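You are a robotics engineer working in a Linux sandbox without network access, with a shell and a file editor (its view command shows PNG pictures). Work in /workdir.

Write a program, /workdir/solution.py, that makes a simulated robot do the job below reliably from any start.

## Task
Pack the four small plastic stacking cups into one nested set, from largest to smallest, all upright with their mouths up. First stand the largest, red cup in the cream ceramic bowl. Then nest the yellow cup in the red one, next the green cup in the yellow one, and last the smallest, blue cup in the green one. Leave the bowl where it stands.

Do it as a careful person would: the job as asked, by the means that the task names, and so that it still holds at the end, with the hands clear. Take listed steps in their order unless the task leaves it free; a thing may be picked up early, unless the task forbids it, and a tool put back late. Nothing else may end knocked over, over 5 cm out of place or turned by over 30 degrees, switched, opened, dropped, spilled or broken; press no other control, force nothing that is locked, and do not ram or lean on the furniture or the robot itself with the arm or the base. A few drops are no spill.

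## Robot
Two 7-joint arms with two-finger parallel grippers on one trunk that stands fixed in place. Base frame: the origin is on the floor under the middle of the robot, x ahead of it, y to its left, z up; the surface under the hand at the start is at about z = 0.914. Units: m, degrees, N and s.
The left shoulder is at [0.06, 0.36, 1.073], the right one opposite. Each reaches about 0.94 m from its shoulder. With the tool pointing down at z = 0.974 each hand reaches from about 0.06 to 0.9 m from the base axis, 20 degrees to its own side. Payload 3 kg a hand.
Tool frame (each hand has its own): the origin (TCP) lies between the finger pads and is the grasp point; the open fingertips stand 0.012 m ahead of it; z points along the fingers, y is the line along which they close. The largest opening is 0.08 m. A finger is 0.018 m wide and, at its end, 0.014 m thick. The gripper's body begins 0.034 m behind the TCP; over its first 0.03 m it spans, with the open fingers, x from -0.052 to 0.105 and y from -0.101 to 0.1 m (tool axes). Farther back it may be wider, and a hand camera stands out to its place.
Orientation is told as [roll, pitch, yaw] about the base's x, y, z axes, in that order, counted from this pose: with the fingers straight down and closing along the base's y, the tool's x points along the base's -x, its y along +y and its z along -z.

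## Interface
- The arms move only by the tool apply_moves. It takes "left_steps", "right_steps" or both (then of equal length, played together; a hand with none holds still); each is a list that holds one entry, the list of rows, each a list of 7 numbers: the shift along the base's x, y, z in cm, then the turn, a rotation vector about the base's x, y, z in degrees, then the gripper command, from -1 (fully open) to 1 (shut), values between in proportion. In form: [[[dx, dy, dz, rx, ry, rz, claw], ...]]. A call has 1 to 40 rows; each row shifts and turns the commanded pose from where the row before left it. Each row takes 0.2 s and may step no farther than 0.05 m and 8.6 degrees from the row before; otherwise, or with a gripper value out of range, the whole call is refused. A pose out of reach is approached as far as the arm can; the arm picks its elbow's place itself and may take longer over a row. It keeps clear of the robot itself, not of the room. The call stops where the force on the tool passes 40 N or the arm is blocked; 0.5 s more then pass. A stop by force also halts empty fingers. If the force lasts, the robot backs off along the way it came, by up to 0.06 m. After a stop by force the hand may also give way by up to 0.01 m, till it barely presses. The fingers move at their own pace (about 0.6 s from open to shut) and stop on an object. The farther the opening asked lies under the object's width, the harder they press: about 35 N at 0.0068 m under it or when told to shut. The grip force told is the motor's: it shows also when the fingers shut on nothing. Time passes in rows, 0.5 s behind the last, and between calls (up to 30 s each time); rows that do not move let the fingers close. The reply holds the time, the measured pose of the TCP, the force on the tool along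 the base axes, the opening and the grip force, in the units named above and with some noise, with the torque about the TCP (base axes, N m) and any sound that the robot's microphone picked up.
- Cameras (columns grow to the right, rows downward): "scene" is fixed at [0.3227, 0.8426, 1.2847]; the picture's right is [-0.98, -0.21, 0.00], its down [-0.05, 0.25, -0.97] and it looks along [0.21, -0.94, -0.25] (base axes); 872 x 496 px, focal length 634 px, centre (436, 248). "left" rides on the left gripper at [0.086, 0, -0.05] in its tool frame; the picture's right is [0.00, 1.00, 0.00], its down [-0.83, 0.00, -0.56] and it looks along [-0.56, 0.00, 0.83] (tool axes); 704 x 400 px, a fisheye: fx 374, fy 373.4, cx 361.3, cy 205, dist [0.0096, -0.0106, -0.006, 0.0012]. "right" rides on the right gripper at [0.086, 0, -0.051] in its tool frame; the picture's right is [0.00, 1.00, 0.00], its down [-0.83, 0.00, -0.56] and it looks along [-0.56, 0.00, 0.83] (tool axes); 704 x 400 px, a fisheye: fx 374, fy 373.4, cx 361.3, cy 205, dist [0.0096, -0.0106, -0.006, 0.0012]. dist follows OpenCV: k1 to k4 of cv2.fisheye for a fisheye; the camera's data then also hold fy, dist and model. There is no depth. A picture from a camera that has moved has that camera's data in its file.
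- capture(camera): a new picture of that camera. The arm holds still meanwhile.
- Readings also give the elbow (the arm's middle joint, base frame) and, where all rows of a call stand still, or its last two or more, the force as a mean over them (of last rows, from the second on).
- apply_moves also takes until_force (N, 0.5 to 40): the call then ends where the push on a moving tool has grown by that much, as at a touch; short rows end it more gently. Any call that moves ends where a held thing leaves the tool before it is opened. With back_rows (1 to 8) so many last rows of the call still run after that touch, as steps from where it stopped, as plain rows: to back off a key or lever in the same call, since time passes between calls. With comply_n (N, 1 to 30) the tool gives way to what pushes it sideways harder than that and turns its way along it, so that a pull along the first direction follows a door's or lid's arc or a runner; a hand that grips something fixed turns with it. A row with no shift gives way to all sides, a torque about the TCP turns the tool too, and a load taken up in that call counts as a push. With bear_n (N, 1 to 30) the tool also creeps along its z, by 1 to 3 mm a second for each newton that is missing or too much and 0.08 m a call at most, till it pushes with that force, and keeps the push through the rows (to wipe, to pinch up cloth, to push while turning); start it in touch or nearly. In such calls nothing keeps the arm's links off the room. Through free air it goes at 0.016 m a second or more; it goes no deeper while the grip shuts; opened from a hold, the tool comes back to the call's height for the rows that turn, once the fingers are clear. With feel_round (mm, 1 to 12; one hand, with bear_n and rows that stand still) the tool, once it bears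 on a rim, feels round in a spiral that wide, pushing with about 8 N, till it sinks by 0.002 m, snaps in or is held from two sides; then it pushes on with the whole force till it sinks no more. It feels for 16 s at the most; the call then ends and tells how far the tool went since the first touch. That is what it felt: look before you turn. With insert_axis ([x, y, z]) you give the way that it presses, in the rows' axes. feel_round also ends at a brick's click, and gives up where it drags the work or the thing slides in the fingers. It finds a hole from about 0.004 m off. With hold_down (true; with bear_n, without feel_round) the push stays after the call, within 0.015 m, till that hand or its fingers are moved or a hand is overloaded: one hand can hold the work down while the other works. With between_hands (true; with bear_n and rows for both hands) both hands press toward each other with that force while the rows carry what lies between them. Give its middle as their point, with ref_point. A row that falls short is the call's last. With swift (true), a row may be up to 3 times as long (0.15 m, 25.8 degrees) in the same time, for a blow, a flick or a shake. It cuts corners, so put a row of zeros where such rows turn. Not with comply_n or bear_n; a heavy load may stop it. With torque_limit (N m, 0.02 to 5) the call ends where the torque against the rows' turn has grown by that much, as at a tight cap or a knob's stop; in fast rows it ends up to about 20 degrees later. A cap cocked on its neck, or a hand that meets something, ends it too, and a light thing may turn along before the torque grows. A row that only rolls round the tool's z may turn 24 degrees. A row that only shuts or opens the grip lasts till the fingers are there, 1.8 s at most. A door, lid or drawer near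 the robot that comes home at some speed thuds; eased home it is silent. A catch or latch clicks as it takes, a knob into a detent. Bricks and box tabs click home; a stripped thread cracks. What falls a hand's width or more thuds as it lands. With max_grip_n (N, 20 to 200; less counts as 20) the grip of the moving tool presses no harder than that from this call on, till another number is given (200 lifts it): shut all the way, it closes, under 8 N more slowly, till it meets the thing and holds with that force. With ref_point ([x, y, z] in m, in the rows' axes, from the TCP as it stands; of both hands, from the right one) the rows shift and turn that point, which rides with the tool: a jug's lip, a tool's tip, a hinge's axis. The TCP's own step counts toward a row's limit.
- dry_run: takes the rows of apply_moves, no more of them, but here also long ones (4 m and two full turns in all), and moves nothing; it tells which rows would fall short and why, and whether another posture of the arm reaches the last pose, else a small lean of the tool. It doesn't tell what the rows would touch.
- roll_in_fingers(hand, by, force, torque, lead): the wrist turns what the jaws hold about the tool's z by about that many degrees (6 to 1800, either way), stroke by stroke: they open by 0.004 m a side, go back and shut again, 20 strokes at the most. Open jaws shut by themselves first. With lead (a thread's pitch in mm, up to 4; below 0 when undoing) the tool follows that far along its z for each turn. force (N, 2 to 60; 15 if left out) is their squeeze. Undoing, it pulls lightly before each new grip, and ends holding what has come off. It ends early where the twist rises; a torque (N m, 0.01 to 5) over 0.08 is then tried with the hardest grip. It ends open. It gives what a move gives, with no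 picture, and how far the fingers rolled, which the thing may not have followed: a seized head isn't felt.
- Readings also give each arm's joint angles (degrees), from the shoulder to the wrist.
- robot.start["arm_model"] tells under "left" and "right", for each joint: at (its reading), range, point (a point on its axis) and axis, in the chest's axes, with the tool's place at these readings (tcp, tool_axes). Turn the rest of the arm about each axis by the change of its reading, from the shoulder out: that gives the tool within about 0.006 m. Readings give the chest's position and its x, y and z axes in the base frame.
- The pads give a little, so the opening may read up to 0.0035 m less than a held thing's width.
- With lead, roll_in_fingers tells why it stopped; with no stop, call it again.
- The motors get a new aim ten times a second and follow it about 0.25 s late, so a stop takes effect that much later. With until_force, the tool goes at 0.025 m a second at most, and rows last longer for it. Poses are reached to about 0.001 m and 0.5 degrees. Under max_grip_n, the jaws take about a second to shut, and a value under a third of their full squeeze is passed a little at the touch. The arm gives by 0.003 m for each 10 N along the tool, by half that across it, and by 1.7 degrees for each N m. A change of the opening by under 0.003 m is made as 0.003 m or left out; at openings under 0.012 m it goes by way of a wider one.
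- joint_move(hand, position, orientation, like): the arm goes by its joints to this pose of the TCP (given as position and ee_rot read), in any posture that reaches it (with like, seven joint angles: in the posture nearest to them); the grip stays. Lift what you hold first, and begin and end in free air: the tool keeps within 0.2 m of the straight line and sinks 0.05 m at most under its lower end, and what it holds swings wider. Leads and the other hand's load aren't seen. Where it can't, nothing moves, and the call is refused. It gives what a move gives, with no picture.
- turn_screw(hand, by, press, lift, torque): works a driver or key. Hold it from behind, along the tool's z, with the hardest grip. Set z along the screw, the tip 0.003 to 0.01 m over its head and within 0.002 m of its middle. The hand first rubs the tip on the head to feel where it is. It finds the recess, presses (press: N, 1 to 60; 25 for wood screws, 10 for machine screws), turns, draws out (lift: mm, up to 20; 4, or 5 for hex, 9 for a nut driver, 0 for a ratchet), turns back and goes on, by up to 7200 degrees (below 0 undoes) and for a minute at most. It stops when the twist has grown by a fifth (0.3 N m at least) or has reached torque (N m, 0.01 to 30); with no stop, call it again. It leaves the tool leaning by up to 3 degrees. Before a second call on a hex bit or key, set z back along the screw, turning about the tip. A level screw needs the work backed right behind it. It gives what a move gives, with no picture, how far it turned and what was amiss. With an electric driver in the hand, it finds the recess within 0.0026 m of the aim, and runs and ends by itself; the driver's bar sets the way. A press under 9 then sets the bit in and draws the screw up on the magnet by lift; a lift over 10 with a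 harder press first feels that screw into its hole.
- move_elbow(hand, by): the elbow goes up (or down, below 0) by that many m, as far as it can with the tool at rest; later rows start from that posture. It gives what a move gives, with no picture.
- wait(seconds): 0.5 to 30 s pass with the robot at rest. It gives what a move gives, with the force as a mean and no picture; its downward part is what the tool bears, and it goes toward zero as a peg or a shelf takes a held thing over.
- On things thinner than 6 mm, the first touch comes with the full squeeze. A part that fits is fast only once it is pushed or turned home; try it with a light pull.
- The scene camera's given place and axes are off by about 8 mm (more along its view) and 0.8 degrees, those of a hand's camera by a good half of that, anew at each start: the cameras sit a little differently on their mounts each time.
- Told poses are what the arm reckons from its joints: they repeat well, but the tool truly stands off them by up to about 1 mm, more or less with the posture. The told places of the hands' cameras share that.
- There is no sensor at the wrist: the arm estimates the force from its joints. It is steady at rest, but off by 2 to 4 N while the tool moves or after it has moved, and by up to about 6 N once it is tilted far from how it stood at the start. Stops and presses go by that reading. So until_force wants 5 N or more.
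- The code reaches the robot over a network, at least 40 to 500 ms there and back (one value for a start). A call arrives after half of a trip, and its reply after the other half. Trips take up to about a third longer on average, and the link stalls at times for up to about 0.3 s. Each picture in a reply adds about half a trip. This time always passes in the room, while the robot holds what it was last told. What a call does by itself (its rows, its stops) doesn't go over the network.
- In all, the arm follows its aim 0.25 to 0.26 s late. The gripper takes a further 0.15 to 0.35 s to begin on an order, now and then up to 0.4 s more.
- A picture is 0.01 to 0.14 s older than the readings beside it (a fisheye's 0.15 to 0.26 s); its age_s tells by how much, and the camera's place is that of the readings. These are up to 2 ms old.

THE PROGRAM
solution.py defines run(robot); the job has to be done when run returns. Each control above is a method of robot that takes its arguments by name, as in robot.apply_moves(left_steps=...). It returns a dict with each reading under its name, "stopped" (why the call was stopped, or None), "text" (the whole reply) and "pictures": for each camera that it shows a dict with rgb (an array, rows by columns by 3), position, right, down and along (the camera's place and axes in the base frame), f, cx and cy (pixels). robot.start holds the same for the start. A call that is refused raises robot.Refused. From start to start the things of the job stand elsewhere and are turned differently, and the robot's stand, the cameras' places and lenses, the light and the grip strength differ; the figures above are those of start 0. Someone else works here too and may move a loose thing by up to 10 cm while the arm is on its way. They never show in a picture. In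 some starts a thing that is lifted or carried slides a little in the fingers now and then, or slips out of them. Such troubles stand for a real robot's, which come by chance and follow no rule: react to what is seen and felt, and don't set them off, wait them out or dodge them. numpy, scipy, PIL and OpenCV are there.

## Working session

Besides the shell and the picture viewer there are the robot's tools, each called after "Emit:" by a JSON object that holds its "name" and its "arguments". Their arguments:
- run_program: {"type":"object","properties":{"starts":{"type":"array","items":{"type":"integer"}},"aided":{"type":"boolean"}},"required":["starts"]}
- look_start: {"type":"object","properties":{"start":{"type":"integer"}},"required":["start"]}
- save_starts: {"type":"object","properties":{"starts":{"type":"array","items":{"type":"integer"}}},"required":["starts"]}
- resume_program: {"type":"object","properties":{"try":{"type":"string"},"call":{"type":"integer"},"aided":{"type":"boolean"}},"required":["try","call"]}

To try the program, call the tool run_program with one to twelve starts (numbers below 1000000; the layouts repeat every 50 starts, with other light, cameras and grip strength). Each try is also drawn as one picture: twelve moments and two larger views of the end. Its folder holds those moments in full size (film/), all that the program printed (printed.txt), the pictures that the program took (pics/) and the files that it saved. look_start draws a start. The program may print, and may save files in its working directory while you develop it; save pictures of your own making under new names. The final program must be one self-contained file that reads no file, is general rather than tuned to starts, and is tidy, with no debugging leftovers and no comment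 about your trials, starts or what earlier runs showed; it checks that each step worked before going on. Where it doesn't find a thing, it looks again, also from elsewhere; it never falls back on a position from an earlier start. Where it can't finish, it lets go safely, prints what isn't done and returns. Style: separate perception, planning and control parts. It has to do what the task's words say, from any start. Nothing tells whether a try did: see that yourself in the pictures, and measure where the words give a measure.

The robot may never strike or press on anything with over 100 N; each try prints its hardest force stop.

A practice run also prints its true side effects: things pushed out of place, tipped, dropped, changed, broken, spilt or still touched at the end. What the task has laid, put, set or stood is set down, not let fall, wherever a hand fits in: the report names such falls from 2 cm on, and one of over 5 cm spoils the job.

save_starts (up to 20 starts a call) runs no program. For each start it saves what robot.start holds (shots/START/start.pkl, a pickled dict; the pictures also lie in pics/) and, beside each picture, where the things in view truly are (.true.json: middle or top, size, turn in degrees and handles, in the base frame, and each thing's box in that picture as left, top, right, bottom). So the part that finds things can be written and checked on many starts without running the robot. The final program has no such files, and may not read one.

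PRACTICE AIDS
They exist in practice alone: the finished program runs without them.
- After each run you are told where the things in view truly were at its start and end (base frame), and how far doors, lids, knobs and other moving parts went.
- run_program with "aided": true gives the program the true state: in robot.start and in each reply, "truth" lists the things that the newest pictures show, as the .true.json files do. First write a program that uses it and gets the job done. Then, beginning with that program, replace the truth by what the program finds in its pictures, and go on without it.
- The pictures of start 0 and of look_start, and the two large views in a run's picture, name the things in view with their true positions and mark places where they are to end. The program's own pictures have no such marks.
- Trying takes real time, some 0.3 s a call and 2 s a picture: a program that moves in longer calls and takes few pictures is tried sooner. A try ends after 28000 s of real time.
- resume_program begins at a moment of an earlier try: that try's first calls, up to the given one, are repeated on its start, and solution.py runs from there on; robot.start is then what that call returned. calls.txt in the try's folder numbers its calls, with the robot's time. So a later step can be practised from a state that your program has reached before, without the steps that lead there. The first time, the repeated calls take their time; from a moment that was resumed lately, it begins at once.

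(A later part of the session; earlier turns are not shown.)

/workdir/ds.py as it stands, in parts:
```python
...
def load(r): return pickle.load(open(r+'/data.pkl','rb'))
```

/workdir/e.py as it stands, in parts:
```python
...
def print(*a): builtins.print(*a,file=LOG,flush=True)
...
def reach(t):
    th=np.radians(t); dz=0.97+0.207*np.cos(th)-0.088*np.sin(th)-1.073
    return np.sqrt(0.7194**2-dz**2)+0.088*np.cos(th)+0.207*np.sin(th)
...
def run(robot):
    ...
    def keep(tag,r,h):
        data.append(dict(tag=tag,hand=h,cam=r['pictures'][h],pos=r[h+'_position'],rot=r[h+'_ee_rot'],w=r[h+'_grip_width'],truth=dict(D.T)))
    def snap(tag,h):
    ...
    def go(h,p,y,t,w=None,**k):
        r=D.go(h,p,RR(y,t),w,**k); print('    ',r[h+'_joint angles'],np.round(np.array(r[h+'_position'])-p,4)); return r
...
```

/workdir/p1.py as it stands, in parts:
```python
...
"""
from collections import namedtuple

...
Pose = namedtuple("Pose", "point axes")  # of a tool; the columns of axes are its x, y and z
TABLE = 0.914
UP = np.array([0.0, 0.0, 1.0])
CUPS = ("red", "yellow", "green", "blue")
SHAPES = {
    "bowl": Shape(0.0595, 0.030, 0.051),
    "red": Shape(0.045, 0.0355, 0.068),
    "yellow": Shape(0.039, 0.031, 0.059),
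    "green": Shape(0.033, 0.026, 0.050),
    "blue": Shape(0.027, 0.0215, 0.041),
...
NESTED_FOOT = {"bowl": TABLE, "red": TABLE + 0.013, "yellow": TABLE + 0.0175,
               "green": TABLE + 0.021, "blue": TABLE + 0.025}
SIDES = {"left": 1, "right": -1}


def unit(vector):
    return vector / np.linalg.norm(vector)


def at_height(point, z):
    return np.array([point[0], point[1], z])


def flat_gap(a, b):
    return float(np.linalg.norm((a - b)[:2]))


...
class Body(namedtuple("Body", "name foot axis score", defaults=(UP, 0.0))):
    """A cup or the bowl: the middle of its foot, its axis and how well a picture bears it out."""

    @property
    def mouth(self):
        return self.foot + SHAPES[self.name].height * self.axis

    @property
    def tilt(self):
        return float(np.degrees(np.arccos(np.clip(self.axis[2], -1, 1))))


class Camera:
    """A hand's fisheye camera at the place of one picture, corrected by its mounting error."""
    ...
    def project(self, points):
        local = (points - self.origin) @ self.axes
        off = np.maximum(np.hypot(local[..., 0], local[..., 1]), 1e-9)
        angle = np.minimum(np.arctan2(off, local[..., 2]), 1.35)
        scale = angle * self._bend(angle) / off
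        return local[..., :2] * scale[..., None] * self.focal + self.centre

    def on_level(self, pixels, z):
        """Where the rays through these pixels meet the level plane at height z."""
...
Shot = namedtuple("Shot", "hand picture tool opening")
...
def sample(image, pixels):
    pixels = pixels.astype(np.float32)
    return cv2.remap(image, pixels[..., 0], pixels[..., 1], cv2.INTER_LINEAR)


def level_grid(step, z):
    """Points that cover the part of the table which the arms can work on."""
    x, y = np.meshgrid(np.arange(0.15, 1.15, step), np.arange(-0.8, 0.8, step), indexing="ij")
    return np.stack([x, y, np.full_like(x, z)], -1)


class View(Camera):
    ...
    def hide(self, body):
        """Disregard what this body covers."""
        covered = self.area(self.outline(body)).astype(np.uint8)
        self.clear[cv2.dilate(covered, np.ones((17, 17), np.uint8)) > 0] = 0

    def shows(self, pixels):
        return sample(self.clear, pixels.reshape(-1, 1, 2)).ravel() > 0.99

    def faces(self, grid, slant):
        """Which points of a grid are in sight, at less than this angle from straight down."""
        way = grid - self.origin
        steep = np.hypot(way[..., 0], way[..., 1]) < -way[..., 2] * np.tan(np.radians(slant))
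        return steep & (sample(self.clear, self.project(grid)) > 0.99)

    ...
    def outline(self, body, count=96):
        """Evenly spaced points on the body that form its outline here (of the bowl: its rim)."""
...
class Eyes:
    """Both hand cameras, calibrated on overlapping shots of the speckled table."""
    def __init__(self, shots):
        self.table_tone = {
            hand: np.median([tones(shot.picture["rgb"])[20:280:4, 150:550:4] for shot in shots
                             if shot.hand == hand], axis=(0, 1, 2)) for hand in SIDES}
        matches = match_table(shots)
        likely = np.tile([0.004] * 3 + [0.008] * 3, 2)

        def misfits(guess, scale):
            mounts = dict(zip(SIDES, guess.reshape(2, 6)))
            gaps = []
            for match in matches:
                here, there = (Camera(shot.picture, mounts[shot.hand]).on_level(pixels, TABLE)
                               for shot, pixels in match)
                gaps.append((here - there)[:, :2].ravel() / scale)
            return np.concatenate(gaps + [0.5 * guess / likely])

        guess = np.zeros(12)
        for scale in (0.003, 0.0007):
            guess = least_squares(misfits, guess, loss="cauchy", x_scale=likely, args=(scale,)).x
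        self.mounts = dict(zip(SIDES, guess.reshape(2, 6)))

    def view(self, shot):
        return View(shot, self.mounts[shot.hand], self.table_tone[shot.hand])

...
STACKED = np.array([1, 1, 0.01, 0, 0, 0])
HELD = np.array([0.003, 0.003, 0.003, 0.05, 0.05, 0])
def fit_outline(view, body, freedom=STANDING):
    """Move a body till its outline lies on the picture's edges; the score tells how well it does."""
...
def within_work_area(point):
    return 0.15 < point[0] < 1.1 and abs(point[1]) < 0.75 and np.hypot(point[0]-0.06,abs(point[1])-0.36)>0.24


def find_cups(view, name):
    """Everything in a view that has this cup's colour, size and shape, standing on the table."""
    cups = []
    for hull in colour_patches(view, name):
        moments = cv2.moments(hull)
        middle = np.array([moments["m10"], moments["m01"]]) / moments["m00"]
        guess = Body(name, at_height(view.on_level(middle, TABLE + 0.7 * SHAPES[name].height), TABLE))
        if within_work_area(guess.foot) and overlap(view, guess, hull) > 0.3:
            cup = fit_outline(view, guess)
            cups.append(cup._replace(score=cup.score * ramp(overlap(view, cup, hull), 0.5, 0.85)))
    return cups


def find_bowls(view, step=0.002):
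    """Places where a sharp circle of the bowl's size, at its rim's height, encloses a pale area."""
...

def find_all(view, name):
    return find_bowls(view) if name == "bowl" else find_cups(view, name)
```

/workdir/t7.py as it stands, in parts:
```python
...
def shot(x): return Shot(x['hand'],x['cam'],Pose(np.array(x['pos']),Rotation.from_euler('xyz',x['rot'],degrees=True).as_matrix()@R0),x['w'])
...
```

```bash
cd /workdir && python3 - <<'EOF'
s=open('p1.py').read()
s=s.replace('''SIDES = {"left": 1, "right": -1}
''','''SIDES = {"left": 1, "right": -1}
SHOULDERS = {hand: np.array([0.06, 0.36 * side, 1.073]) for hand, side in SIDES.items()}
''')
s=s.replace('''    return 0.15 < point[0] < 1.1 and abs(point[1]) < 0.75 and np.hypot(point[0]-0.06,abs(point[1])-0.36)>0.24
''','''    off_the_robot = all(flat_gap(point, shoulder) > 0.24 for shoulder in SHOULDERS.values())
    return off_the_robot and 0.15 < point[0] < 1.1 and abs(point[1]) < 0.75
''')
s=s.replace('''def find_cups(view, name):
    """Everything in a view that has this cup's colour, size and shape, standing on the table."""''','''def find_cups(view, name, level):
    """Everything in a view that has this cup's colour and shape, upright with its foot at this level."""''')
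s=s.replace('''at_height(view.on_level(middle, TABLE + 0.7 * SHAPES[name].height), TABLE))''','''at_height(view.on_level(middle, level + 0.7 * SHAPES[name].height), level))''')
i=s.index('def find_all')
s=s[:i]+'''def find_thing(views, name, level=TABLE):
    """The place on which the views agree most, with their scores added up; None without any."""
    seen = [body for view in views
            for body in (find_bowls(view) if name == "bowl" else find_cups(view, name, level))]
    groups = [[other for other in seen if flat_gap(body.foot, other.foot) < 0.025] for body in seen]
    merged = [max(group, key=lambda body: body.score)._replace(score=sum(body.score for body in group))
              for group in groups]
    return max(merged, key=lambda body: body.score, default=None)


'''
s=s.replace('''        self.mounts = dict(zip(SIDES, guess.reshape(2, 6)))
''','''        self.mounts = dict(zip(SIDES, guess.reshape(2, 6)))
        self.bare_table = np.vstack([np.empty((0, 3))] + [
            Camera(shot.picture, self.mounts[shot.hand]).on_level(pixels, TABLE) for (shot, pixels), _ in matches])
''')
open('p1.py','w').write(s)
EOF
cat > q1.py <<'EOF'
# ---------------------------------------------------------------------------------------------
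# Planning
# ---------------------------------------------------------------------------------------------

# The hand points down with its camera on the side away from the shoulder. It leans outward to
# gain reach and swings about the vertical to keep its wide body off the neighbours.
Stance = namedtuple("Stance", "hand lean swing", defaults=(0,))
Route = namedtuple("Route", "cost pick drop goal")  # the stances at both ends, and the cup as it is to end
Hold = namedtuple("Hold", "mouth axis")  # of a held cup, in the tool's frame

FINGERS_DOWN = np.diag([-1.0, 1.0, -1.0])
LEANS = range(0, 45, 4)
SWINGS = (0, 15, -15, 30, 45, 60, 75, 90)
TOUCH_OPENING = {"red": 0.047, "yellow": 0.036, "green": 0.0245, "blue": 0.012}  # fingers meet the wall
EMPTY_HEIGHT = TABLE + 0.131  # an empty hand travels with its TCP at least this high
CARRY_HEIGHT = TABLE + 0.094  # a cup travels with its foot this high
RELAY_COST = 30
HAND_UNDERSIDE = np.array(
    [(x, y, -0.034) for x in (-0.02, 0.02) for y in np.linspace(-0.104, 0.104, 11)]
    + [(x, y, z) for x, z in ((-0.052, -0.046), (0.06, -0.036), (0.105, -0.036)) for y in (-0.03, 0, 0.03)])


def shifted(pose, shift):
    return Pose(pose.point + shift, pose.axes)


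def outward(axes):
    return unit(at_height(axes[:, 0], 0))


def turned_axes(yaw, lean):
    return Rotation.from_euler("yz", [lean, yaw], degrees=True).as_matrix() @ FINGERS_DOWN


def stance_pose(stance, point):
    way = point - SHOULDERS[stance.hand]
    yaw = np.degrees(np.arctan2(way[1], way[0])) + 180 + SIDES[stance.hand] * stance.swing
    return Pose(point, turned_axes(yaw, stance.lean))


def rest_pose(hand):
    return stance_pose(Stance(hand, 10), np.array([0.5, 0.5 * SIDES[hand], TABLE + 0.306]))


def survey_poses(hand):
    """Two quarter turns that bring the camera to the far side, with a look at the table after each."""
    side = SIDES[hand]
    return [Pose(np.array([0.62, 0.27 * side, TABLE + 0.336]), turned_axes(-90 * side, 0)),
            Pose(np.array([0.68, 0.27 * side, TABLE + 0.306]), turned_axes(180, 15))]


def spare_reach(hand, pose):
    """How far the wrist is from its nearest or farthest possible distance to the shoulder."""
    fingers = pose.axes[:, 2]
    way = pose.point - 0.207 * fingers - SHOULDERS[hand]
    distance = np.hypot(way @ fingers, np.linalg.norm(np.cross(way, fingers)) - 0.088)
    return min(0.7194 - distance, distance - 0.213)


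def lookouts(near):
    """Hands and high poses from which to search: first over a last known place, then everywhere."""
    points = [np.array([x, y, TABLE]) for y in (0.15, 0.42, -0.15, -0.42) for x in (0.48, 0.8)]
    if near is not None:
        points = [near] + sorted(points, key=lambda point: flat_gap(point, near))
    for point in points:
        hand = "left" if point[1] > 0 else "right"
        way = at_height(point - SHOULDERS[hand], 0)
        distance = np.clip(np.linalg.norm(way), 0.38, 0.76)
        lean = np.interp(np.linalg.norm(way), [0.4, 0.7, 0.9], [4, 16, 40])
        yield hand, stance_pose(Stance(hand, lean), at_height(SHOULDERS[hand] + distance * unit(way), TABLE + 0.27))


def grip_pose(stance, cup):
    """The fingertips just inside the mouth, where they spread against the wall."""
    axes, lean = stance_pose(stance, cup.foot).axes, np.radians(stance.lean)
    depth = 0.012 - 0.003 * stance.lean / 35
    tips = cup.mouth - depth * UP + 0.4 * (depth + 0.009 * np.sin(lean)) * np.tan(lean) * outward(axes)
    return Pose(tips - 0.012 * axes[:, 2], axes)


def hover_pose(stance, cup):
    """From here the camera sees the whole of a cup's mouth past the empty fingers."""
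    grip = grip_pose(stance, cup)
    back = (0.012 + 0.06 * np.sin(np.radians(stance.lean))) * outward(grip.axes)
    return Pose(at_height(grip.point - back, max(EMPTY_HEIGHT, grip.point[2] + 0.085)), grip.axes)


def carried(cup):
    return cup._replace(foot=at_height(cup.foot, CARRY_HEIGHT))


def peek_pose(stance, goal):
    """From here the camera sees the goal past the held cup."""
    over = grip_pose(stance, carried(goal))
    back = (0.03 + 0.07 * np.sin(np.radians(stance.lean))) * outward(over.axes)
    return shifted(over, 0.02 * UP - back)


def hold_of(cup, tool):
    return Hold((cup.mouth - tool.point) @ tool.axes, cup.axis @ tool.axes)


def held_cup(name, hold, tool):
    axis = tool.axes @ hold.axis
    return Body(name, tool.point + tool.axes @ hold.mouth - SHAPES[name].height * axis, axis)


def placing_pose(stance, hold, goal):
    """The pose that stands a cup upright at the goal, however it sits on the fingers."""
    axes = stance_pose(stance, goal.foot).axes
    axes = Rotation.from_rotvec(np.cross(axes @ hold.axis, UP)).as_matrix() @ axes
    return Pose(goal.mouth - axes @ hold.mouth, axes)


def seat_gap(pose, goal):
    """How far above its seat a cup must be let go so that the hand stays off the red cup's rim."""
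    if goal.foot[2] <= NESTED_FOOT["red"]:
        return 0.0
    lowest = (pose.point + pose.axes @ [-0.02, 0, -0.034])[2]
    return max(0.0, NESTED_FOOT["red"] + SHAPES["red"].height + 0.005 - lowest)


def clearance(pose, obstacles):
    """The least distance from the hand and the forearm to these things, taken as cylinders."""
    wrist = pose.point + pose.axes @ [-0.088, 0, -0.207] - 0.055 * UP
    forearm = wrist + np.outer([0.04, 0, -0.05, -0.1], outward(pose.axes))
    points = np.vstack([pose.point + HAND_UNDERSIDE @ pose.axes.T, forearm])
    return min((np.maximum(np.linalg.norm((points - body.mouth)[:, :2], axis=1) - SHAPES[body.name].rim,
                           points[:, 2] - body.mouth[2]).min() for body in obstacles), default=1.0)


def stance_cost(stance, cup, things):
    """What speaks against holding a cup that stands here in this stance; infinite if it can't be done."""
    grip = grip_pose(stance, cup)
    spare = min(spare_reach(stance.hand, pose) for pose in (grip, grip_pose(stance, carried(cup))))
    neighbours = [body for body in things if body.name != cup.name and flat_gap(body.foot, cup.foot) > 0.03]
    if spare < -0.004 or clearance(grip, neighbours) < 0.006:
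        return np.inf
    return (0.5 * abs(stance.lean - 12) + 0.15 * abs(stance.swing) + 400 * max(0.0, 0.02 - spare)
            + 4000 * seat_gap(grip, cup) + flat_gap(cup.foot, SHOULDERS[stance.hand]))


def best_stance(hand, lean, cup, things):
    return min((stance_cost(Stance(hand, lean, swing), cup, things), Stance(hand, lean, swing)) for swing in SWINGS)


def direct_routes(cup, goal, things):
    """The ways for one hand to carry a cup upright to a goal, best first."""
    routes = []
    for hand in SIDES:
        for lean in LEANS:
            (first, pick), (second, drop) = (best_stance(hand, lean, end, things) for end in (cup, goal))
            if first + second < np.inf:
                routes.append(Route(first + second, pick, drop, goal))
    return sorted(routes, key=lambda route: route.cost)


def has_room(spot, things):
    return all(flat_gap(spot.foot, body.foot) > SHAPES[spot.name].rim + SHAPES[body.name].rim + 0.025
               for body in things if body.name != spot.name)


def relay_spots(cup, things, bare_table, count=8):
    """Free places for a cup, with bare table all round, as near as may be to the middle of both arms' reach."""
    candidates = level_grid(0.04, TABLE).reshape(-1, 3)
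    middle = np.array([0.62, 0, TABLE])
    turn = np.radians(range(0, 360, 60))
    around = 0.05 * np.column_stack([np.cos(turn), np.sin(turn), 0 * turn])
    spots = []
    for point in sorted(candidates, key=lambda point: flat_gap(point, middle))[:150]:
        spot = Body(cup.name, point)
        bare = all(np.any(np.linalg.norm(bare_table - probe, axis=1) < 0.03) for probe in (point, *(point + around)))
        if bare and has_room(spot, things):
            spots.append(spot)
    return spots[:count]


def plan_routes(cup, seat, things, bare_table):
    """Routes that bring a cup to its seat, or to a spot from where it is easier to take on; best first."""
    routes = direct_routes(cup, seat, things)
    if not routes or routes[0].cost > RELAY_COST:
        for spot in relay_spots(cup, things, bare_table):
            there, onward = direct_routes(cup, spot, things), direct_routes(spot, seat, things)
            if there and onward:
                routes.append(there[0]._replace(cost=there[0].cost + onward[0].cost + RELAY_COST / 3))
    return sorted(routes, key=lambda route: route.cost)


def route_poses(route, cup):
    """The corners of the way that a hand takes along a route."""
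    return [hover_pose(route.pick, cup), grip_pose(route.pick, cup), grip_pose(route.pick, carried(cup)),
            peek_pose(route.drop, route.goal), grip_pose(route.drop, carried(route.goal)),
            grip_pose(route.drop, route.goal)]


# ---------------------------------------------------------------------------------------------
# Control
# ---------------------------------------------------------------------------------------------

class Setback(Exception):
    """A step did not work out; the job goes on from what is seen next."""


class DeadEnd(Exception):
    """The job cannot be finished."""


def offset_between(start, end):
    """The shift in metres and the rotation vector in degrees from one pose to another."""
    return end.point - start.point, Rotation.from_matrix(end.axes @ start.axes.T).as_rotvec(degrees=True)


class Arms:
    """Straight moves of the two hands, each checked against the readings."""

    def __init__(self, robot):
        self.robot, self.readings = robot, robot.start
        self.asked_opening = {hand: 0.08 for hand in SIDES}

    def pose(self, hand):
        turn = Rotation.from_euler("xyz", self.readings[hand + "_ee_rot"], degrees=True)
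        return Pose(np.array(self.readings[hand + "_position"], float), turn.as_matrix() @ FINGERS_DOWN)

    def opening(self, hand):
        return self.readings[hand + "_grip_width"]

    def is_at(self, hand, pose):
        shift, turn = offset_between(self.pose(hand), pose)
        return np.linalg.norm(shift) < 0.006 and np.linalg.norm(turn) < 3

    def is_bearing_on_wall(self, hand):
        """Spread fingers stop short of the opening asked only while a cup is round them."""
        return self.asked_opening[hand] - self.opening(hand) > 0.0015

    def shoot(self, hand, pictures=None):
        pictures = pictures or self.robot.capture(camera=hand)["pictures"]
        return Shot(hand, pictures[hand], self.pose(hand), self.opening(hand))

    def _rows(self, hand, start, end, count):
        shift, turn = offset_between(start, end)
        return [[*map(float, 100 * shift / count), *map(float, turn / count),
                 1 - 2 * self.asked_opening[hand] / 0.08]] * count

    def _count(self, hand, goal, step):
        shift, turn = offset_between(self.pose(hand), goal)
        return int(min(40, max(np.linalg.norm(shift) / step, np.linalg.norm(turn) / 8) + 1))

    def _play(self, goals, step, **options):
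        count = max(self._count(hand, goal, step) for hand, goal in goals.items())
        rows = {hand + "_steps": [self._rows(hand, self.pose(hand), goal, count)] for hand, goal in goals.items()}
        try:
            self.readings = self.robot.apply_moves(**rows, **options)
        except self.robot.Refused as refusal:
            raise Setback(f"a move was refused: {refusal}") from refusal
        return self.readings["stopped"]

    def move(self, step=0.04, **goals):
        """Take one hand or both straight to their goals, given by the hands' names."""
        stopped = self._play(goals, step)
        if not all(self.is_at(hand, goal) for hand, goal in goals.items()):
            raise Setback(f"a hand did not arrive: {stopped or 'out of reach'}")

    def lower(self, hand, goal, step=0.01, force=8):
        """Go slowly toward the goal and tell whether a touch ended the move."""
        return bool(self._play({hand: goal}, step, until_force=force))

    def rise(self, hand, height):
        pose = self.pose(hand)
        if pose.point[2] < height - 0.005:
            self._play({hand: Pose(at_height(pose.point, height), pose.axes)}, 0.02)
            if self.pose(hand).point[2] < height - 0.012:
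                raise Setback("a hand could not rise")

    def set_opening(self, hand, opening):
        self.asked_opening[hand] = max(0.0, opening)
        self._play({hand: self.pose(hand)}, 1)

    def rest(self, hand):
        if not self.is_at(hand, rest_pose(hand)):
            self.rise(hand, EMPTY_HEIGHT)
            self.move(**{hand: rest_pose(hand)})

    def make_way_for(self, hand):
        self.rest("right" if hand == "left" else "left")

    def travel(self, hand, goal, height=EMPTY_HEIGHT):
        """Rise to at least this height, then go to a goal above the things on the table."""
        self.make_way_for(hand)
        self.rise(hand, height)
        self.move(**{hand: goal})

    def can_reach(self, hand, poses):
        corners = [self.pose(hand), *poses]
        rows = [self._rows(hand, start, end, 1)[0] for start, end in zip(corners, corners[1:])]
        try:
            return "fall short" not in self.robot.dry_run(**{hand + "_steps": [rows]})["text"]
        except self.robot.Refused:
            return False


# ---------------------------------------------------------------------------------------------
# The job
# ---------------------------------------------------------------------------------------------

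Load = namedtuple("Load", "route origin hold")  # the cup on the fingers: where it goes, came from and sits

FOUND = 0.7  # score from which a search counts a thing as found
CONFIRMED = 0.55  # score from which a thing counts as being where it is expected
MOST_SETBACKS = 16


class Job:
    """Finds, carries and checks one cup after another, and goes on from what it sees after a setback."""

    def __init__(self, robot):
        self.arms = Arms(robot)
        self.eyes = None
        self.places = {}  # where each thing was last seen; a low score means that it has to be found again
        self.nested = []
        self.load = None

    def work(self):
        self.survey()
        setbacks = 0
        while len(self.nested) < len(CUPS):
            try:
                if self.load is None:
                    self.pick(CUPS[len(self.nested)])
                self.deliver()
            except Setback as setback:
                print(f"Setback: {setback}.")
                setbacks += 1
                if setbacks > MOST_SETBACKS:
                    raise DeadEnd("too many setbacks") from setback

    # Looking

    def survey(self):
        shots = [self.arms.shoot(hand, self.arms.readings["pictures"]) for hand in SIDES]
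        for left, right in zip(survey_poses("left"), survey_poses("right")):
            self.arms.move(left=left, right=right)
            shots += [self.arms.shoot(hand) for hand in SIDES]
        self.eyes = Eyes(shots)
        views = [self.eyes.view(shot) for shot in shots]
        self.places = {name: body for name in SHAPES if (body := find_thing(views, name))}

    def look(self, hand, attending):
        """Take a picture, and note the places of the loose cups in it other than the one attended to."""
        view = self.eyes.view(self.arms.shoot(hand))
        for name in CUPS[len(self.nested):]:
            if name != attending and (cup := find_thing([view], name)) and cup.score > FOUND:
                self.places[name] = cup
        return view

    def things(self):
        """Everything known to stand on the table; the nested cups go with the topmost of them."""
        known = {name: body for name, body in self.places.items() if body.score > CONFIRMED}
        if self.nested:
            top = self.places[self.nested[-1]].foot
            known.update({name: Body(name, at_height(top, NESTED_FOOT[name])) for name in ("bowl", *self.nested)})
        return list(known.values())

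    def support(self):
        """The name of what the next cup goes into."""
        return self.nested[-1] if self.nested else "bowl"

    def locate(self, name):
        """Where a thing is; one that isn't known for sure is searched for from above."""
        last = self.places.get(name)
        if last and last.score > CONFIRMED:
            return last
        levels = [NESTED_FOOT[name]] if name == self.support() else [TABLE, NESTED_FOOT[name]]
        views = []
        for hand, pose in lookouts(last and last.foot):
            self.arms.travel(hand, pose)
            views.append(self.look(hand, name))
            found = [body for level in levels if (body := find_thing(views, name, level))
                     and body.score > FOUND and (level == levels[0] or self.is_over_support(body))]
            if found:
                self.places[name] = found[-1]
                return found[-1]
        raise DeadEnd(f"{describe(name)} is nowhere to be seen upright")

    def is_over_support(self, cup):
        support = self.places.get(self.support())
        return support is not None and flat_gap(cup.foot, support.foot) < 0.03

    def confirm(self, view, name, tolerance):
        """Measure a thing where it is expected; if it has gone from there, note that and break off."""
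        expected = self.places[name]
        seen = fit_outline(view, expected)
        if seen.score <= CONFIRMED:
            elsewhere = find_thing([view], name, expected.foot[2])
            seen = elsewhere if elsewhere and elsewhere.score > FOUND else expected._replace(score=0.0)
        self.places[name] = seen
        if seen.score <= CONFIRMED or flat_gap(seen.foot, expected.foot) > tolerance:
            raise Setback(f"{describe(name)} is not where it was")
        return seen

    # Taking a cup

    def seat(self, name):
        return Body(name, at_height(self.places[self.support()].foot, NESTED_FOOT[name]))

    def choose_route(self, cup):
        for route in plan_routes(cup, self.seat(cup.name), self.things(), self.eyes.bare_table)[:12]:
            self.arms.make_way_for(route.pick.hand)
            self.arms.rise(route.pick.hand, EMPTY_HEIGHT)
            if self.arms.can_reach(route.pick.hand, route_poses(route, cup)):
                return route
        raise DeadEnd(f"no hand can take {describe(cup.name)} to its place")

    def pick(self, name):
        self.locate(self.support())
        route = self.choose_route(self.locate(name))
        stance, hand, touch = route.pick, route.pick.hand, TOUCH_OPENING[name]
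        self.arms.asked_opening[hand] = max(0.0, touch - 0.02)
        self.arms.travel(hand, hover_pose(stance, self.places[name]))
        cup = self.confirm(self.look(hand, name), name, 0.015)
        if stance_cost(stance, cup, self.things()) == np.inf:
            raise Setback(f"the hand has no room at {describe(name)}")
        self.arms.move(**{hand: shifted(grip_pose(stance, cup), 0.025 * UP)})
        self.confirm(self.look(hand, name), name, 0.004)
        grip = grip_pose(stance, cup)
        if self.arms.lower(hand, grip) or not self.arms.is_at(hand, grip):
            raise Setback(f"the fingers did not get into {describe(name)}")
        self.arms.set_opening(hand, touch - 0.001)
        self.arms.set_opening(hand, touch + 0.006)
        self.load = Load(route, cup, hold_of(cup, grip))

    # Carrying it and setting it down

    def cup_in_hand(self):
        return held_cup(self.load.origin.name, self.load.hold, self.arms.pose(self.load.route.pick.hand))

    def check_load(self, view=None):
        """Make sure by feel, and by sight if there is a view, that the cup is on the fingers, and how."""
        hand, cup = self.load.route.pick.hand, self.cup_in_hand()
        seen = fit_outline(view, cup, HELD) if view else None
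        if not self.arms.is_bearing_on_wall(hand):
            self.let_go()
            self.places[cup.name] = Body(cup.name, at_height(cup.foot, TABLE))
            raise Setback(f"{describe(cup.name)} is not on the fingers")
        if seen and seen.score > CONFIRMED and (np.linalg.norm(seen.mouth - cup.mouth) > 0.005 or seen.tilt > 7):
            print(f"Note: {describe(cup.name)} has slid on the fingers.")
            self.load = self.load._replace(hold=hold_of(seen, self.arms.pose(hand)))
        if view:
            view.hide(self.cup_in_hand())

    def carry_to(self, pose):
        self.check_load()
        stance = self.load.route.pick
        self.arms.travel(stance.hand, pose, grip_pose(stance, carried(self.load.origin)).point[2])

    def deliver(self):
        """Bring the held cup to its route's goal; if that has become impossible, put it back."""
        name, route = self.load.origin.name, self.load.route
        stance, hand, goal = route.drop, route.drop.hand, route.goal
        nesting = goal.foot[2] > TABLE
        if nesting:
            goal = self.seat(name)
        usable = self.places[self.support()].score > CONFIRMED if nesting else has_room(goal, self.things())
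        if not usable or stance_cost(stance, goal, self.things()) == np.inf:
            self.put_back()
            return
        self.carry_to(peek_pose(stance, goal))
        view = self.look(hand, name)
        self.check_load(view)
        if nesting:
            self.confirm(view, self.support(), 0.015)
            goal = self.seat(name)
        elif not has_room(goal, self.things()):
            raise Setback("the spot on the table is no longer free")
        self.carry_to(placing_pose(stance, self.load.hold, carried(goal)))
        view = self.look(hand, name)
        self.check_load(view)
        if nesting and view.shows(view.project(view.outline(self.places[self.support()]))).mean() > 0.33:
            self.confirm(view, self.support(), 0.004)
        self.set_down(stance, goal)
        self.check_placed(stance, goal)

    def set_down(self, stance, goal):
        """Lower the cup till it is felt to stand at the goal's height, and only then let it go."""
        hand, pose = stance.hand, placing_pose(stance, self.load.hold, goal)
        gap = seat_gap(pose, goal)
        touched = (self.arms.lower(hand, shifted(pose, (gap + 0.008) * UP))
                   or self.arms.lower(hand, shifted(pose, (gap or -0.008) * UP), step=0.002, force=6))
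        if self.arms.pose(hand).point[2] - pose.point[2] > gap + 0.007:
            raise Setback(f"{describe(goal.name)} met something on its way down")
        if not touched and not gap:
            raise Setback(f"{describe(goal.name)} found nothing to stand on")
        self.let_go()
        self.places[goal.name] = goal

    def let_go(self):
        self.arms.set_opening(self.load.route.pick.hand, TOUCH_OPENING[self.load.origin.name] - 0.012)
        self.load = None

    def put_back(self):
        stance, origin = self.load.route.pick, self.load.origin
        self.carry_to(placing_pose(stance, self.load.hold, carried(origin)))
        self.set_down(stance, origin)

    def check_placed(self, stance, goal):
        """Look at the cup just set down; it is nested if it is round, centred and as deep as it should be."""
        self.arms.travel(stance.hand, hover_pose(stance, goal))
        seen = fit_outline(self.look(stance.hand, goal.name), goal, STACKED)
        off_level = abs(seen.foot[2] - goal.foot[2]) > 0.009
        self.places[goal.name] = seen if off_level else seen._replace(foot=at_height(seen.foot, goal.foot[2]))
        if seen.score < FOUND or off_level or flat_gap(seen.foot, goal.foot) > 0.006:
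            raise Setback(f"{describe(goal.name)} does not stand as it should")
        if goal.foot[2] > TABLE:
            self.nested.append(goal.name)

    def withdraw(self):
        """Set down whatever is still held, and take both hands clear."""
        for step in (self.put_back, self.put_down_here):
            if self.load:
                with suppress(Setback):
                    step()
        for hand in SIDES:
            with suppress(Setback):
                self.arms.rest(hand)

    def put_down_here(self):
        hand = self.load.route.pick.hand
        self.arms.lower(hand, shifted(self.arms.pose(hand), (TABLE - 0.008 - self.cup_in_hand().foot[2]) * UP))
        self.let_go()


def describe(name):
    return "the bowl" if name == "bowl" else f"the {name} cup"


def run(robot):
    job = Job(robot)
    try:
        job.work()
    except (DeadEnd, Setback) as reason:
        print(f"Not done: {reason}. Cups not nested: {', '.join(CUPS[len(job.nested):])}.")
    else:
        print("All four cups are nested in the bowl.")
    finally:
        job.withdraw()
EOF
sed -i 's/^from collections import namedtuple/from collections import namedtuple\nfrom contextlib import suppress/' p1.py
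cat p1.py q1.py > main.py
cat > t11.py <<'EOF'
from main import *; import pickle,time
L=pickle.load(open('layouts.pkl','rb'))
bare=level_grid(0.03,TABLE).reshape(-1,3)
for n,T in L.items():
    P={k:Body(k,at_height(np.array(v),TABLE)) for k,v in T.items()}; out=[]; t=time.time()
    for k in CUPS:
        seat=Body(k,at_height(P['bowl'].foot,NESTED_FOOT[k]))
        for _ in range(3):
            r=plan_routes(P[k],seat,list(P.values()),bare)
            if not r: out.append(k+' NONE'); break
            r=r[0]; out.append('%s:%s%d/%d/%d(%.0f)%s'%(k[0],r.pick.hand[0].upper(),r.pick.lean,r.pick.swing,r.drop.swing,r.cost,'' if r.goal is seat else '->'+str(r.goal.foot[:2].round(2))))
            P[k]=r.goal
            if r.goal is seat: break
    print(n,*out,round(time.time()-t,1))
EOF
python3 t11.py
```

```text
0 r:L12/0/0(1) y:R12/0/0(1) g:L12/0/0(1) b:R16/0/0(7) 0.2
1 r:L12/0/0(1) y:R12/0/0(1) g:L16/0/0(10) b:R12/0/0(1) 0.2
2 r:L12/0/0(1) y:R12/0/0(1) g:L12/0/0(1) b:L20/0/0(10) 0.2
3 r:L12/0/0(1) y:R12/0/0(1) g:L12/0/0(1) b:R12/0/0(4) 0.2
4 r:L12/0/0(1) y:R12/0/0(1) g:R12/0/0(1) b:L12/0/0(1) 0.2
5 r:R12/0/0(1) y:R12/0/0(1) g:L20/0/0(10) b:R24/0/0(14) 0.2
6 r:R24/0/0(14) y:R12/0/0(1) g:L36/0/0(40)->[0.59 0.  ] g:R12/0/0(1) b:R12/45/0(8) 1.3
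7 r:L12/0/0(1) y:R12/0/0(1) g:L16/0/0(5) b:R12/0/0(1) 0.2
8 r:L12/0/0(1) y:L12/0/0(1) g:L12/-15/0(4) b:L12/0/0(1) 0.2
9 r:L12/0/0(1) y:R12/0/0(1) g:L12/0/0(1) b:R12/0/0(1) 0.2
10 r:R12/0/0(1) y:R12/0/0(1) g:R12/0/0(1) b:R12/0/0(1) 0.2
11 r:L12/0/0(1) y:R12/0/0(1) g:L12/0/0(1) b:R12/0/0(1) 0.3
12 r:L12/0/0(1) y:R12/0/0(1) g:L12/0/0(1) b:R24/0/0(13) 0.2
13 r:L16/0/0(5) y:L16/0/0(8) g:R36/0/0(33) b:R28/0/0(22) 1.2
14 r:L12/0/0(1) y:R12/0/0(1) g:L12/0/0(1) b:L12/0/0(1) 0.3
15 r:L12/0/0(1) y:R12/0/0(1) g:L12/0/0(1) b:R12/0/0(1) 0.2
16 r:L12/0/0(1) y:R12/0/0(1) g:L12/0/0(1) b:R12/0/0(1) 0.2
17 r:R16/0/0(5) y:R12/0/0(4) g:L20/0/0(10) b:R16/0/0(9) 0.2
18 r:L12/0/0(1) y:R12/0/0(1) g:L20/0/0(12) b:R12/0/0(1) 0.2
19 r:L12/0/0(1) y:R12/0/0(1) g:L44/0/0(53)->[0.67 0.04] g:L12/0/0(1) b:R12/0/0(1) 1.3
20 r:R12/0/0(1) y:R12/0/0(1) g:L12/0/0(1) b:L12/0/0(1) 0.2
21 r:L12/0/0(1) y:R12/0/0(1) g:L12/0/0(1) b:R12/0/0(1) 0.2
22 r:R12/0/0(1) y:R12/0/0(1) g:R16/0/0(5) b:R12/0/0(1) 0.2
23 r:L12/0/0(1) y:R12/0/0(1) g:L12/0/0(1) b:R12/0/0(1) 0.2
24 r:L12/0/0(1) y:R12/0/0(1) g:R12/0/0(1) b:R28/0/0(21) 0.2
25 r:L12/0/0(1) y:R12/0/0(1) g:R12/0/0(1) b:R28/0/0(26) 0.2
26 r:L12/0/0(1) y:R12/0/0(1) g:L12/0/0(1) b:R28/0/0(22) 0.2
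27 r:L16/0/0(6) y:R12/0/0(17)->[0.59 0.  ] y:L16/0/0(5) g:L16/0/0(5) b:L12/0/0(5) 1.2
28 r:L12/0/0(1) y:R12/0/0(1) g:R20/0/0(9) b:R32/0/0(31) 1.2
29 r:L12/0/0(1) y:R12/0/0(1) g:R12/0/0(1) b:R12/0/0(1) 0.2
30 r:L12/0/0(1) y:R12/0/0(1) g:L12/0/0(1) b:R12/0/0(3) 0.2
31 r:L16/0/0(9) y:R12/0/0(1) g:L16/0/0(7) b:R24/0/0(15) 0.2
32 r:R12/0/0(1) y:R12/0/0(1) g:L12/0/0(1) b:R12/0/0(1) 0.3
33 r:L12/0/0(1) y:R12/0/0(1) g:L12/0/0(1) b:R12/0/0(1) 0.2
34 r:L36/0/0(28) y:L36/0/0(28) g:L36/0/0(27) b:R20/0/0(47)->[0.59 0.  ] b:L28/0/0(27) 1.2
35 r:L12/0/0(1) y:R12/0/0(1) g:L12/0/0(2) b:R12/0/0(1) 0.2
36 r:L12/0/0(1) y:R12/0/0(1) g:R12/0/0(1) b:R12/0/0(1) 0.2
37 r:R16/0/0(7) y:R12/0/0(1) g:R12/0/0(1) b:R16/0/0(6) 0.2
38 r:L12/0/0(1) y:R12/0/0(1) g:L40/0/0(40) b:R24/0/0(13) 1.2
39 r:L12/0/0(1) y:R12/0/0(1) g:L12/0/0(1) b:R36/0/15(46)->[0.51 0.04] b:L12/0/0(1) 1.4
```

```bash
cd /workdir && cp main.py solution.py
```

```text
(no output)
```

Emit:
{"name": "run_program", "arguments": {"starts": [0,6,34]}}

```text
start 0: the program ran to its end; ended at 147 s after 96 calls; force stops 0; side effects: none; picture: runs/010_start0/film.png
truly, at the start (base frame, m): stacking cup middle [0.532, 0.331, 0.948], turned 70.0 degrees; side bowl middle [0.4, 0.047, 0.94], turned -165.0 degrees; stacking cup middle [0.596, -0.296, 0.943], turned -91.0 degrees; stacking cup middle [0.741, 0.267, 0.939], turned -106.0 degrees; stacking cup middle [0.823, -0.03, 0.934], turned -50.0 degrees
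truly, at the end (base frame, m): stacking cup middle [0.4, 0.048, 0.961], turned 48.0 degrees; side bowl middle [0.4, 0.048, 0.94], turned -165.0 degrees; stacking cup middle [0.401, 0.048, 0.961], turned -48.0 degrees; stacking cup middle [0.401, 0.048, 0.96], turned -140.0 degrees; stacking cup middle [0.402, 0.048, 0.96], turned -26.0 degrees; paper plate middle [0.66, -0.525, 0.924], turned 90.0 degrees; chocolate cookie middle [0.668, -0.532, 0.924], turned 90.0 degrees; pothos cutting middle [0.846, -0.486, 1.029], turned 90.0 degrees; glass plant bowl middle [0.845, -0.5, 0.976], turned 90.0 degrees
Setback: the red cup is not where it was.
Setback: the red cup is not where it was.
All four cups are nested in the bowl.

start 6: the program ran to its end; ended at 158 s after 105 calls; force stops 0; side effects: none; picture: runs/010_start6/film.png
truly, at the start (base frame, m): stacking cup middle [0.72, 0.176, 0.948], turned 75.0 degrees; side bowl middle [0.814, -0.215, 0.94], turned 154.0 degrees; stacking cup middle [0.55, -0.227, 0.943], turned 1.0 degrees; stacking cup middle [0.925, 0.129, 0.939], turned -6.0 degrees; stacking cup middle [0.81, -0.353, 0.934], turned 17.0 degrees
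truly, at the end (base frame, m): stacking cup middle [0.814, -0.214, 0.961], turned 47.0 degrees; side bowl middle [0.814, -0.214, 0.94], turned 154.0 degrees; stacking cup middle [0.814, -0.214, 0.961], turned -3.0 degrees; stacking cup middle [0.814, -0.213, 0.96], turned -49.0 degrees; stacking cup middle [0.815, -0.213, 0.96], turned 72.0 degrees
All four cups are nested in the bowl.

start 34: the program ran to its end; ended at 171 s after 105 calls; force stops 0; side effects: none; picture: runs/010_start34/film.png
truly, at the start (base frame, m): stacking cup middle [0.555, 0.125, 0.948], turned 176.0 degrees; side bowl middle [0.903, 0.071, 0.94], turned -112.0 degrees; stacking cup middle [0.682, -0.211, 0.943], turned -175.0 degrees; stacking cup middle [0.758, 0.319, 0.939], turned 62.0 degrees; stacking cup middle [0.861, -0.11, 0.934], turned 125.0 degrees
truly, at the end (base frame, m): stacking cup middle [0.903, 0.072, 0.961], turned -177.0 degrees; side bowl middle [0.902, 0.072, 0.94], turned -112.0 degrees; stacking cup middle [0.902, 0.072, 0.961], turned -151.0 degrees; stacking cup middle [0.902, 0.072, 0.96], turned 46.0 degrees; stacking cup middle [0.902, 0.072, 0.96], turned 157.0 degrees
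All four cups are nested in the bowl.
```

View /workdir/runs/010_start6/film.png

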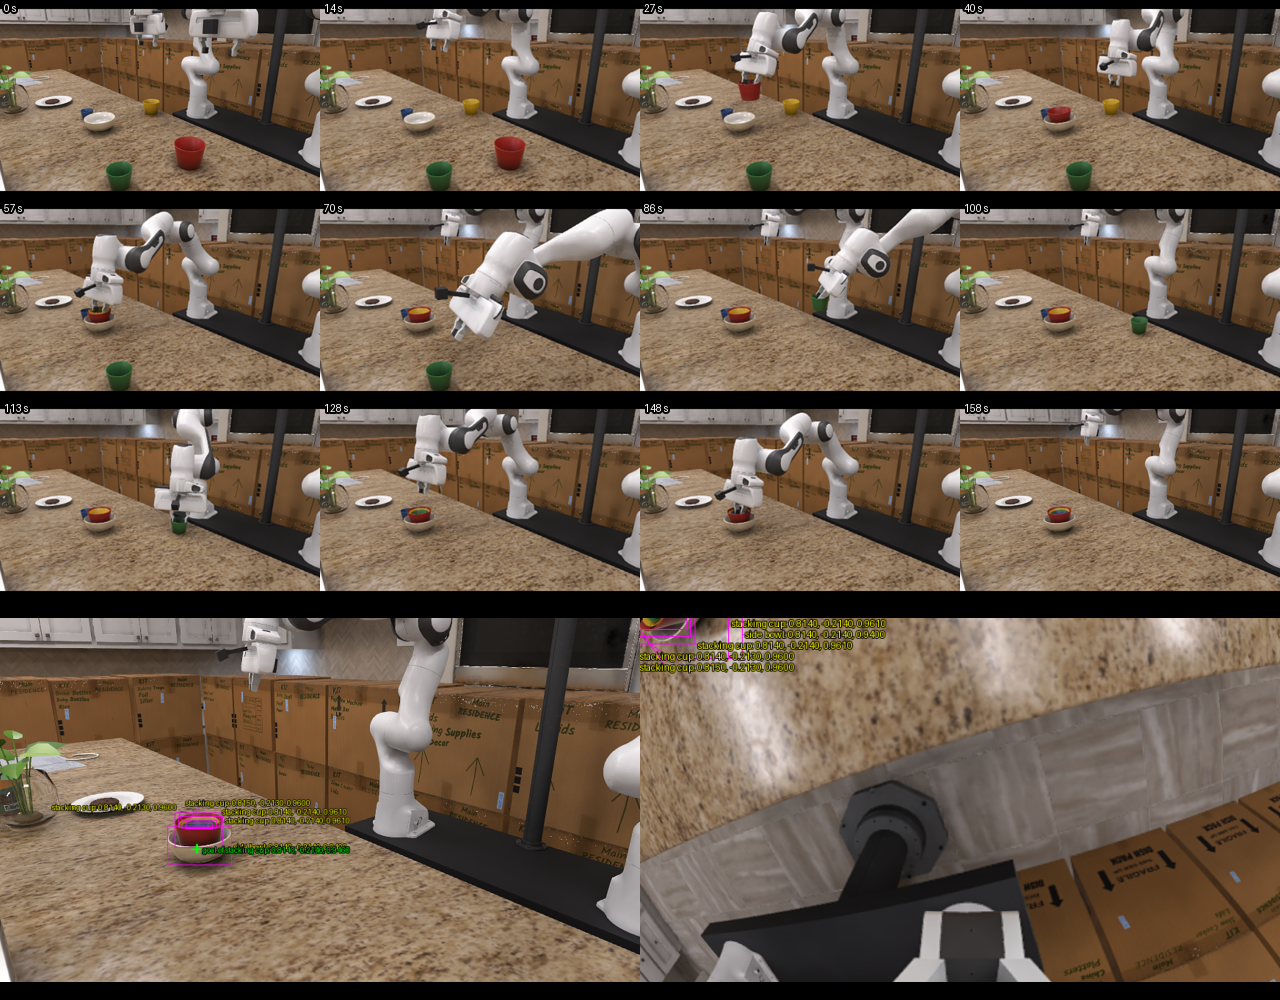

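```bash
cd /workdir && ls runs/010_start0 runs/010_start0/pics | head -70 && cut -c1-200 runs/010_start0/calls.txt | head -50
```

```text
runs/010_start0:
calls.txt
film
film.png
pics
printed.txt
solution.py

runs/010_start0/pics:
000_left.json
000_left.png
000_right.json
000_right.png
000_scene.json
000_scene.png
002_left.json
002_left.png
003_right.json
003_right.png
006_left.json
006_left.png
007_right.json
007_right.png
012_left.json
012_left.png
014_left.json
014_left.png
019_left.json
019_left.png
022_left.json
022_left.png
024_left.json
024_left.png
032_left.json
032_left.png
034_left.json
034_left.png
042_left.json
042_left.png
047_right.json
047_right.png
049_right.json
049_right.png
056_right.json
056_right.png
059_right.json
059_right.png
066_right.json
066_right.png
071_left.json
071_left.png
074_left.json
074_left.png
081_left.json
081_left.png
084_left.json
084_left.png
091_left.json
091_left.png
096_right.json
096_right.png
099_right.json
099_right.png
106_right.json
106_right.png
108_right.json
108_right.png
115_right.json
115_right.png
1 3.0 s apply_moves
2 3.2 s capture
3 3.5 s capture
4 6.6 s apply_moves
5 6.8 s capture
6 7.0 s capture
7 13.2 s apply_moves
8 13.3 s dry_run
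9 15.5 s apply_moves
10 15.7 s capture
11 16.9 s apply_moves
12 17.0 s capture
13 18.3 s apply_moves
14 18.4 s dry_run
15 19.5 s apply_moves
16 19.6 s capture
17 20.0 s dry_run
18 21.3 s apply_moves
19 21.5 s capture
20 22.7 s apply_moves
21 22.8 s capture
22 24.6 s apply_moves
23 25.9 s apply_moves
24 27.7 s apply_moves
25 29.4 s apply_moves
26 31.3 s apply_moves
27 31.4 s capture
28 32.6 s apply_moves
29 32.8 s capture
30 36.4 s apply_moves
31 38.5 s apply_moves
32 40.1 s apply_moves
33 41.4 s apply_moves
34 42.5 s apply_moves
35 42.6 s capture
36 45.9 s apply_moves
37 46.0 s dry_run
38 48.1 s apply_moves
39 48.2 s capture
40 49.4 s apply_moves
41 49.6 s capture
42 51.4 s apply_moves
43 52.6 s apply_moves
44 58.3 s apply_moves
45 59.9 s apply_moves
46 62.6 s apply_moves
47 62.8 s capture
48 63.9 s apply_moves
49 64.1 s capture
50 67.7 s apply_moves
```

```bash
cd /workdir && cat > t12.py <<'EOF'
from main import *; from ds import *
R0=np.diag([-1.,1,-1])
def shot(x): return Shot(x['hand'],x['cam'],Pose(np.array(x['pos']),Rotation.from_euler('xyz',x['rot'],degrees=True).as_matrix()@R0),x['w'])
T=[]
for r in RUNS[:12]:
    d=load(r); E=Eyes([shot(x) for x in d[:6]]); g=level_grid(0.003,TABLE)
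    acc=np.zeros(g.shape); n=np.zeros(g.shape[:2])
    for x in d[:6]:
        v=E.view(shot(x)); m=v.faces(g,60); acc+=sample(x['cam']['rgb'],v.project(g))*m[...,None]; n+=m
    im=(acc/np.maximum(n,1)[...,None]).astype(np.uint8)[...,::-1].copy()
    pt=lambda p:(int((p[1]+.8)/.003),int((p[0]-.15)/.003))
    for p in E.bare_table: cv2.circle(im,pt(p),1,(255,255,0),-1)
    th=[Body(k,np.array([*t['centre'][:2],TABLE])) for k,t in d[5]['truth'].items()]
    for s in relay_spots(th[[b.name for b in th].index('green')],th,E.bare_table): cv2.circle(im,pt(s.foot),11,(0,0,255),1)
    T.append(im)
cv2.imwrite('v/a.png',np.vstack([np.hstack(T[i:i+3]) for i in range(0,12,3)]))
EOF
python3 t12.py
```

```text
(no output)
```

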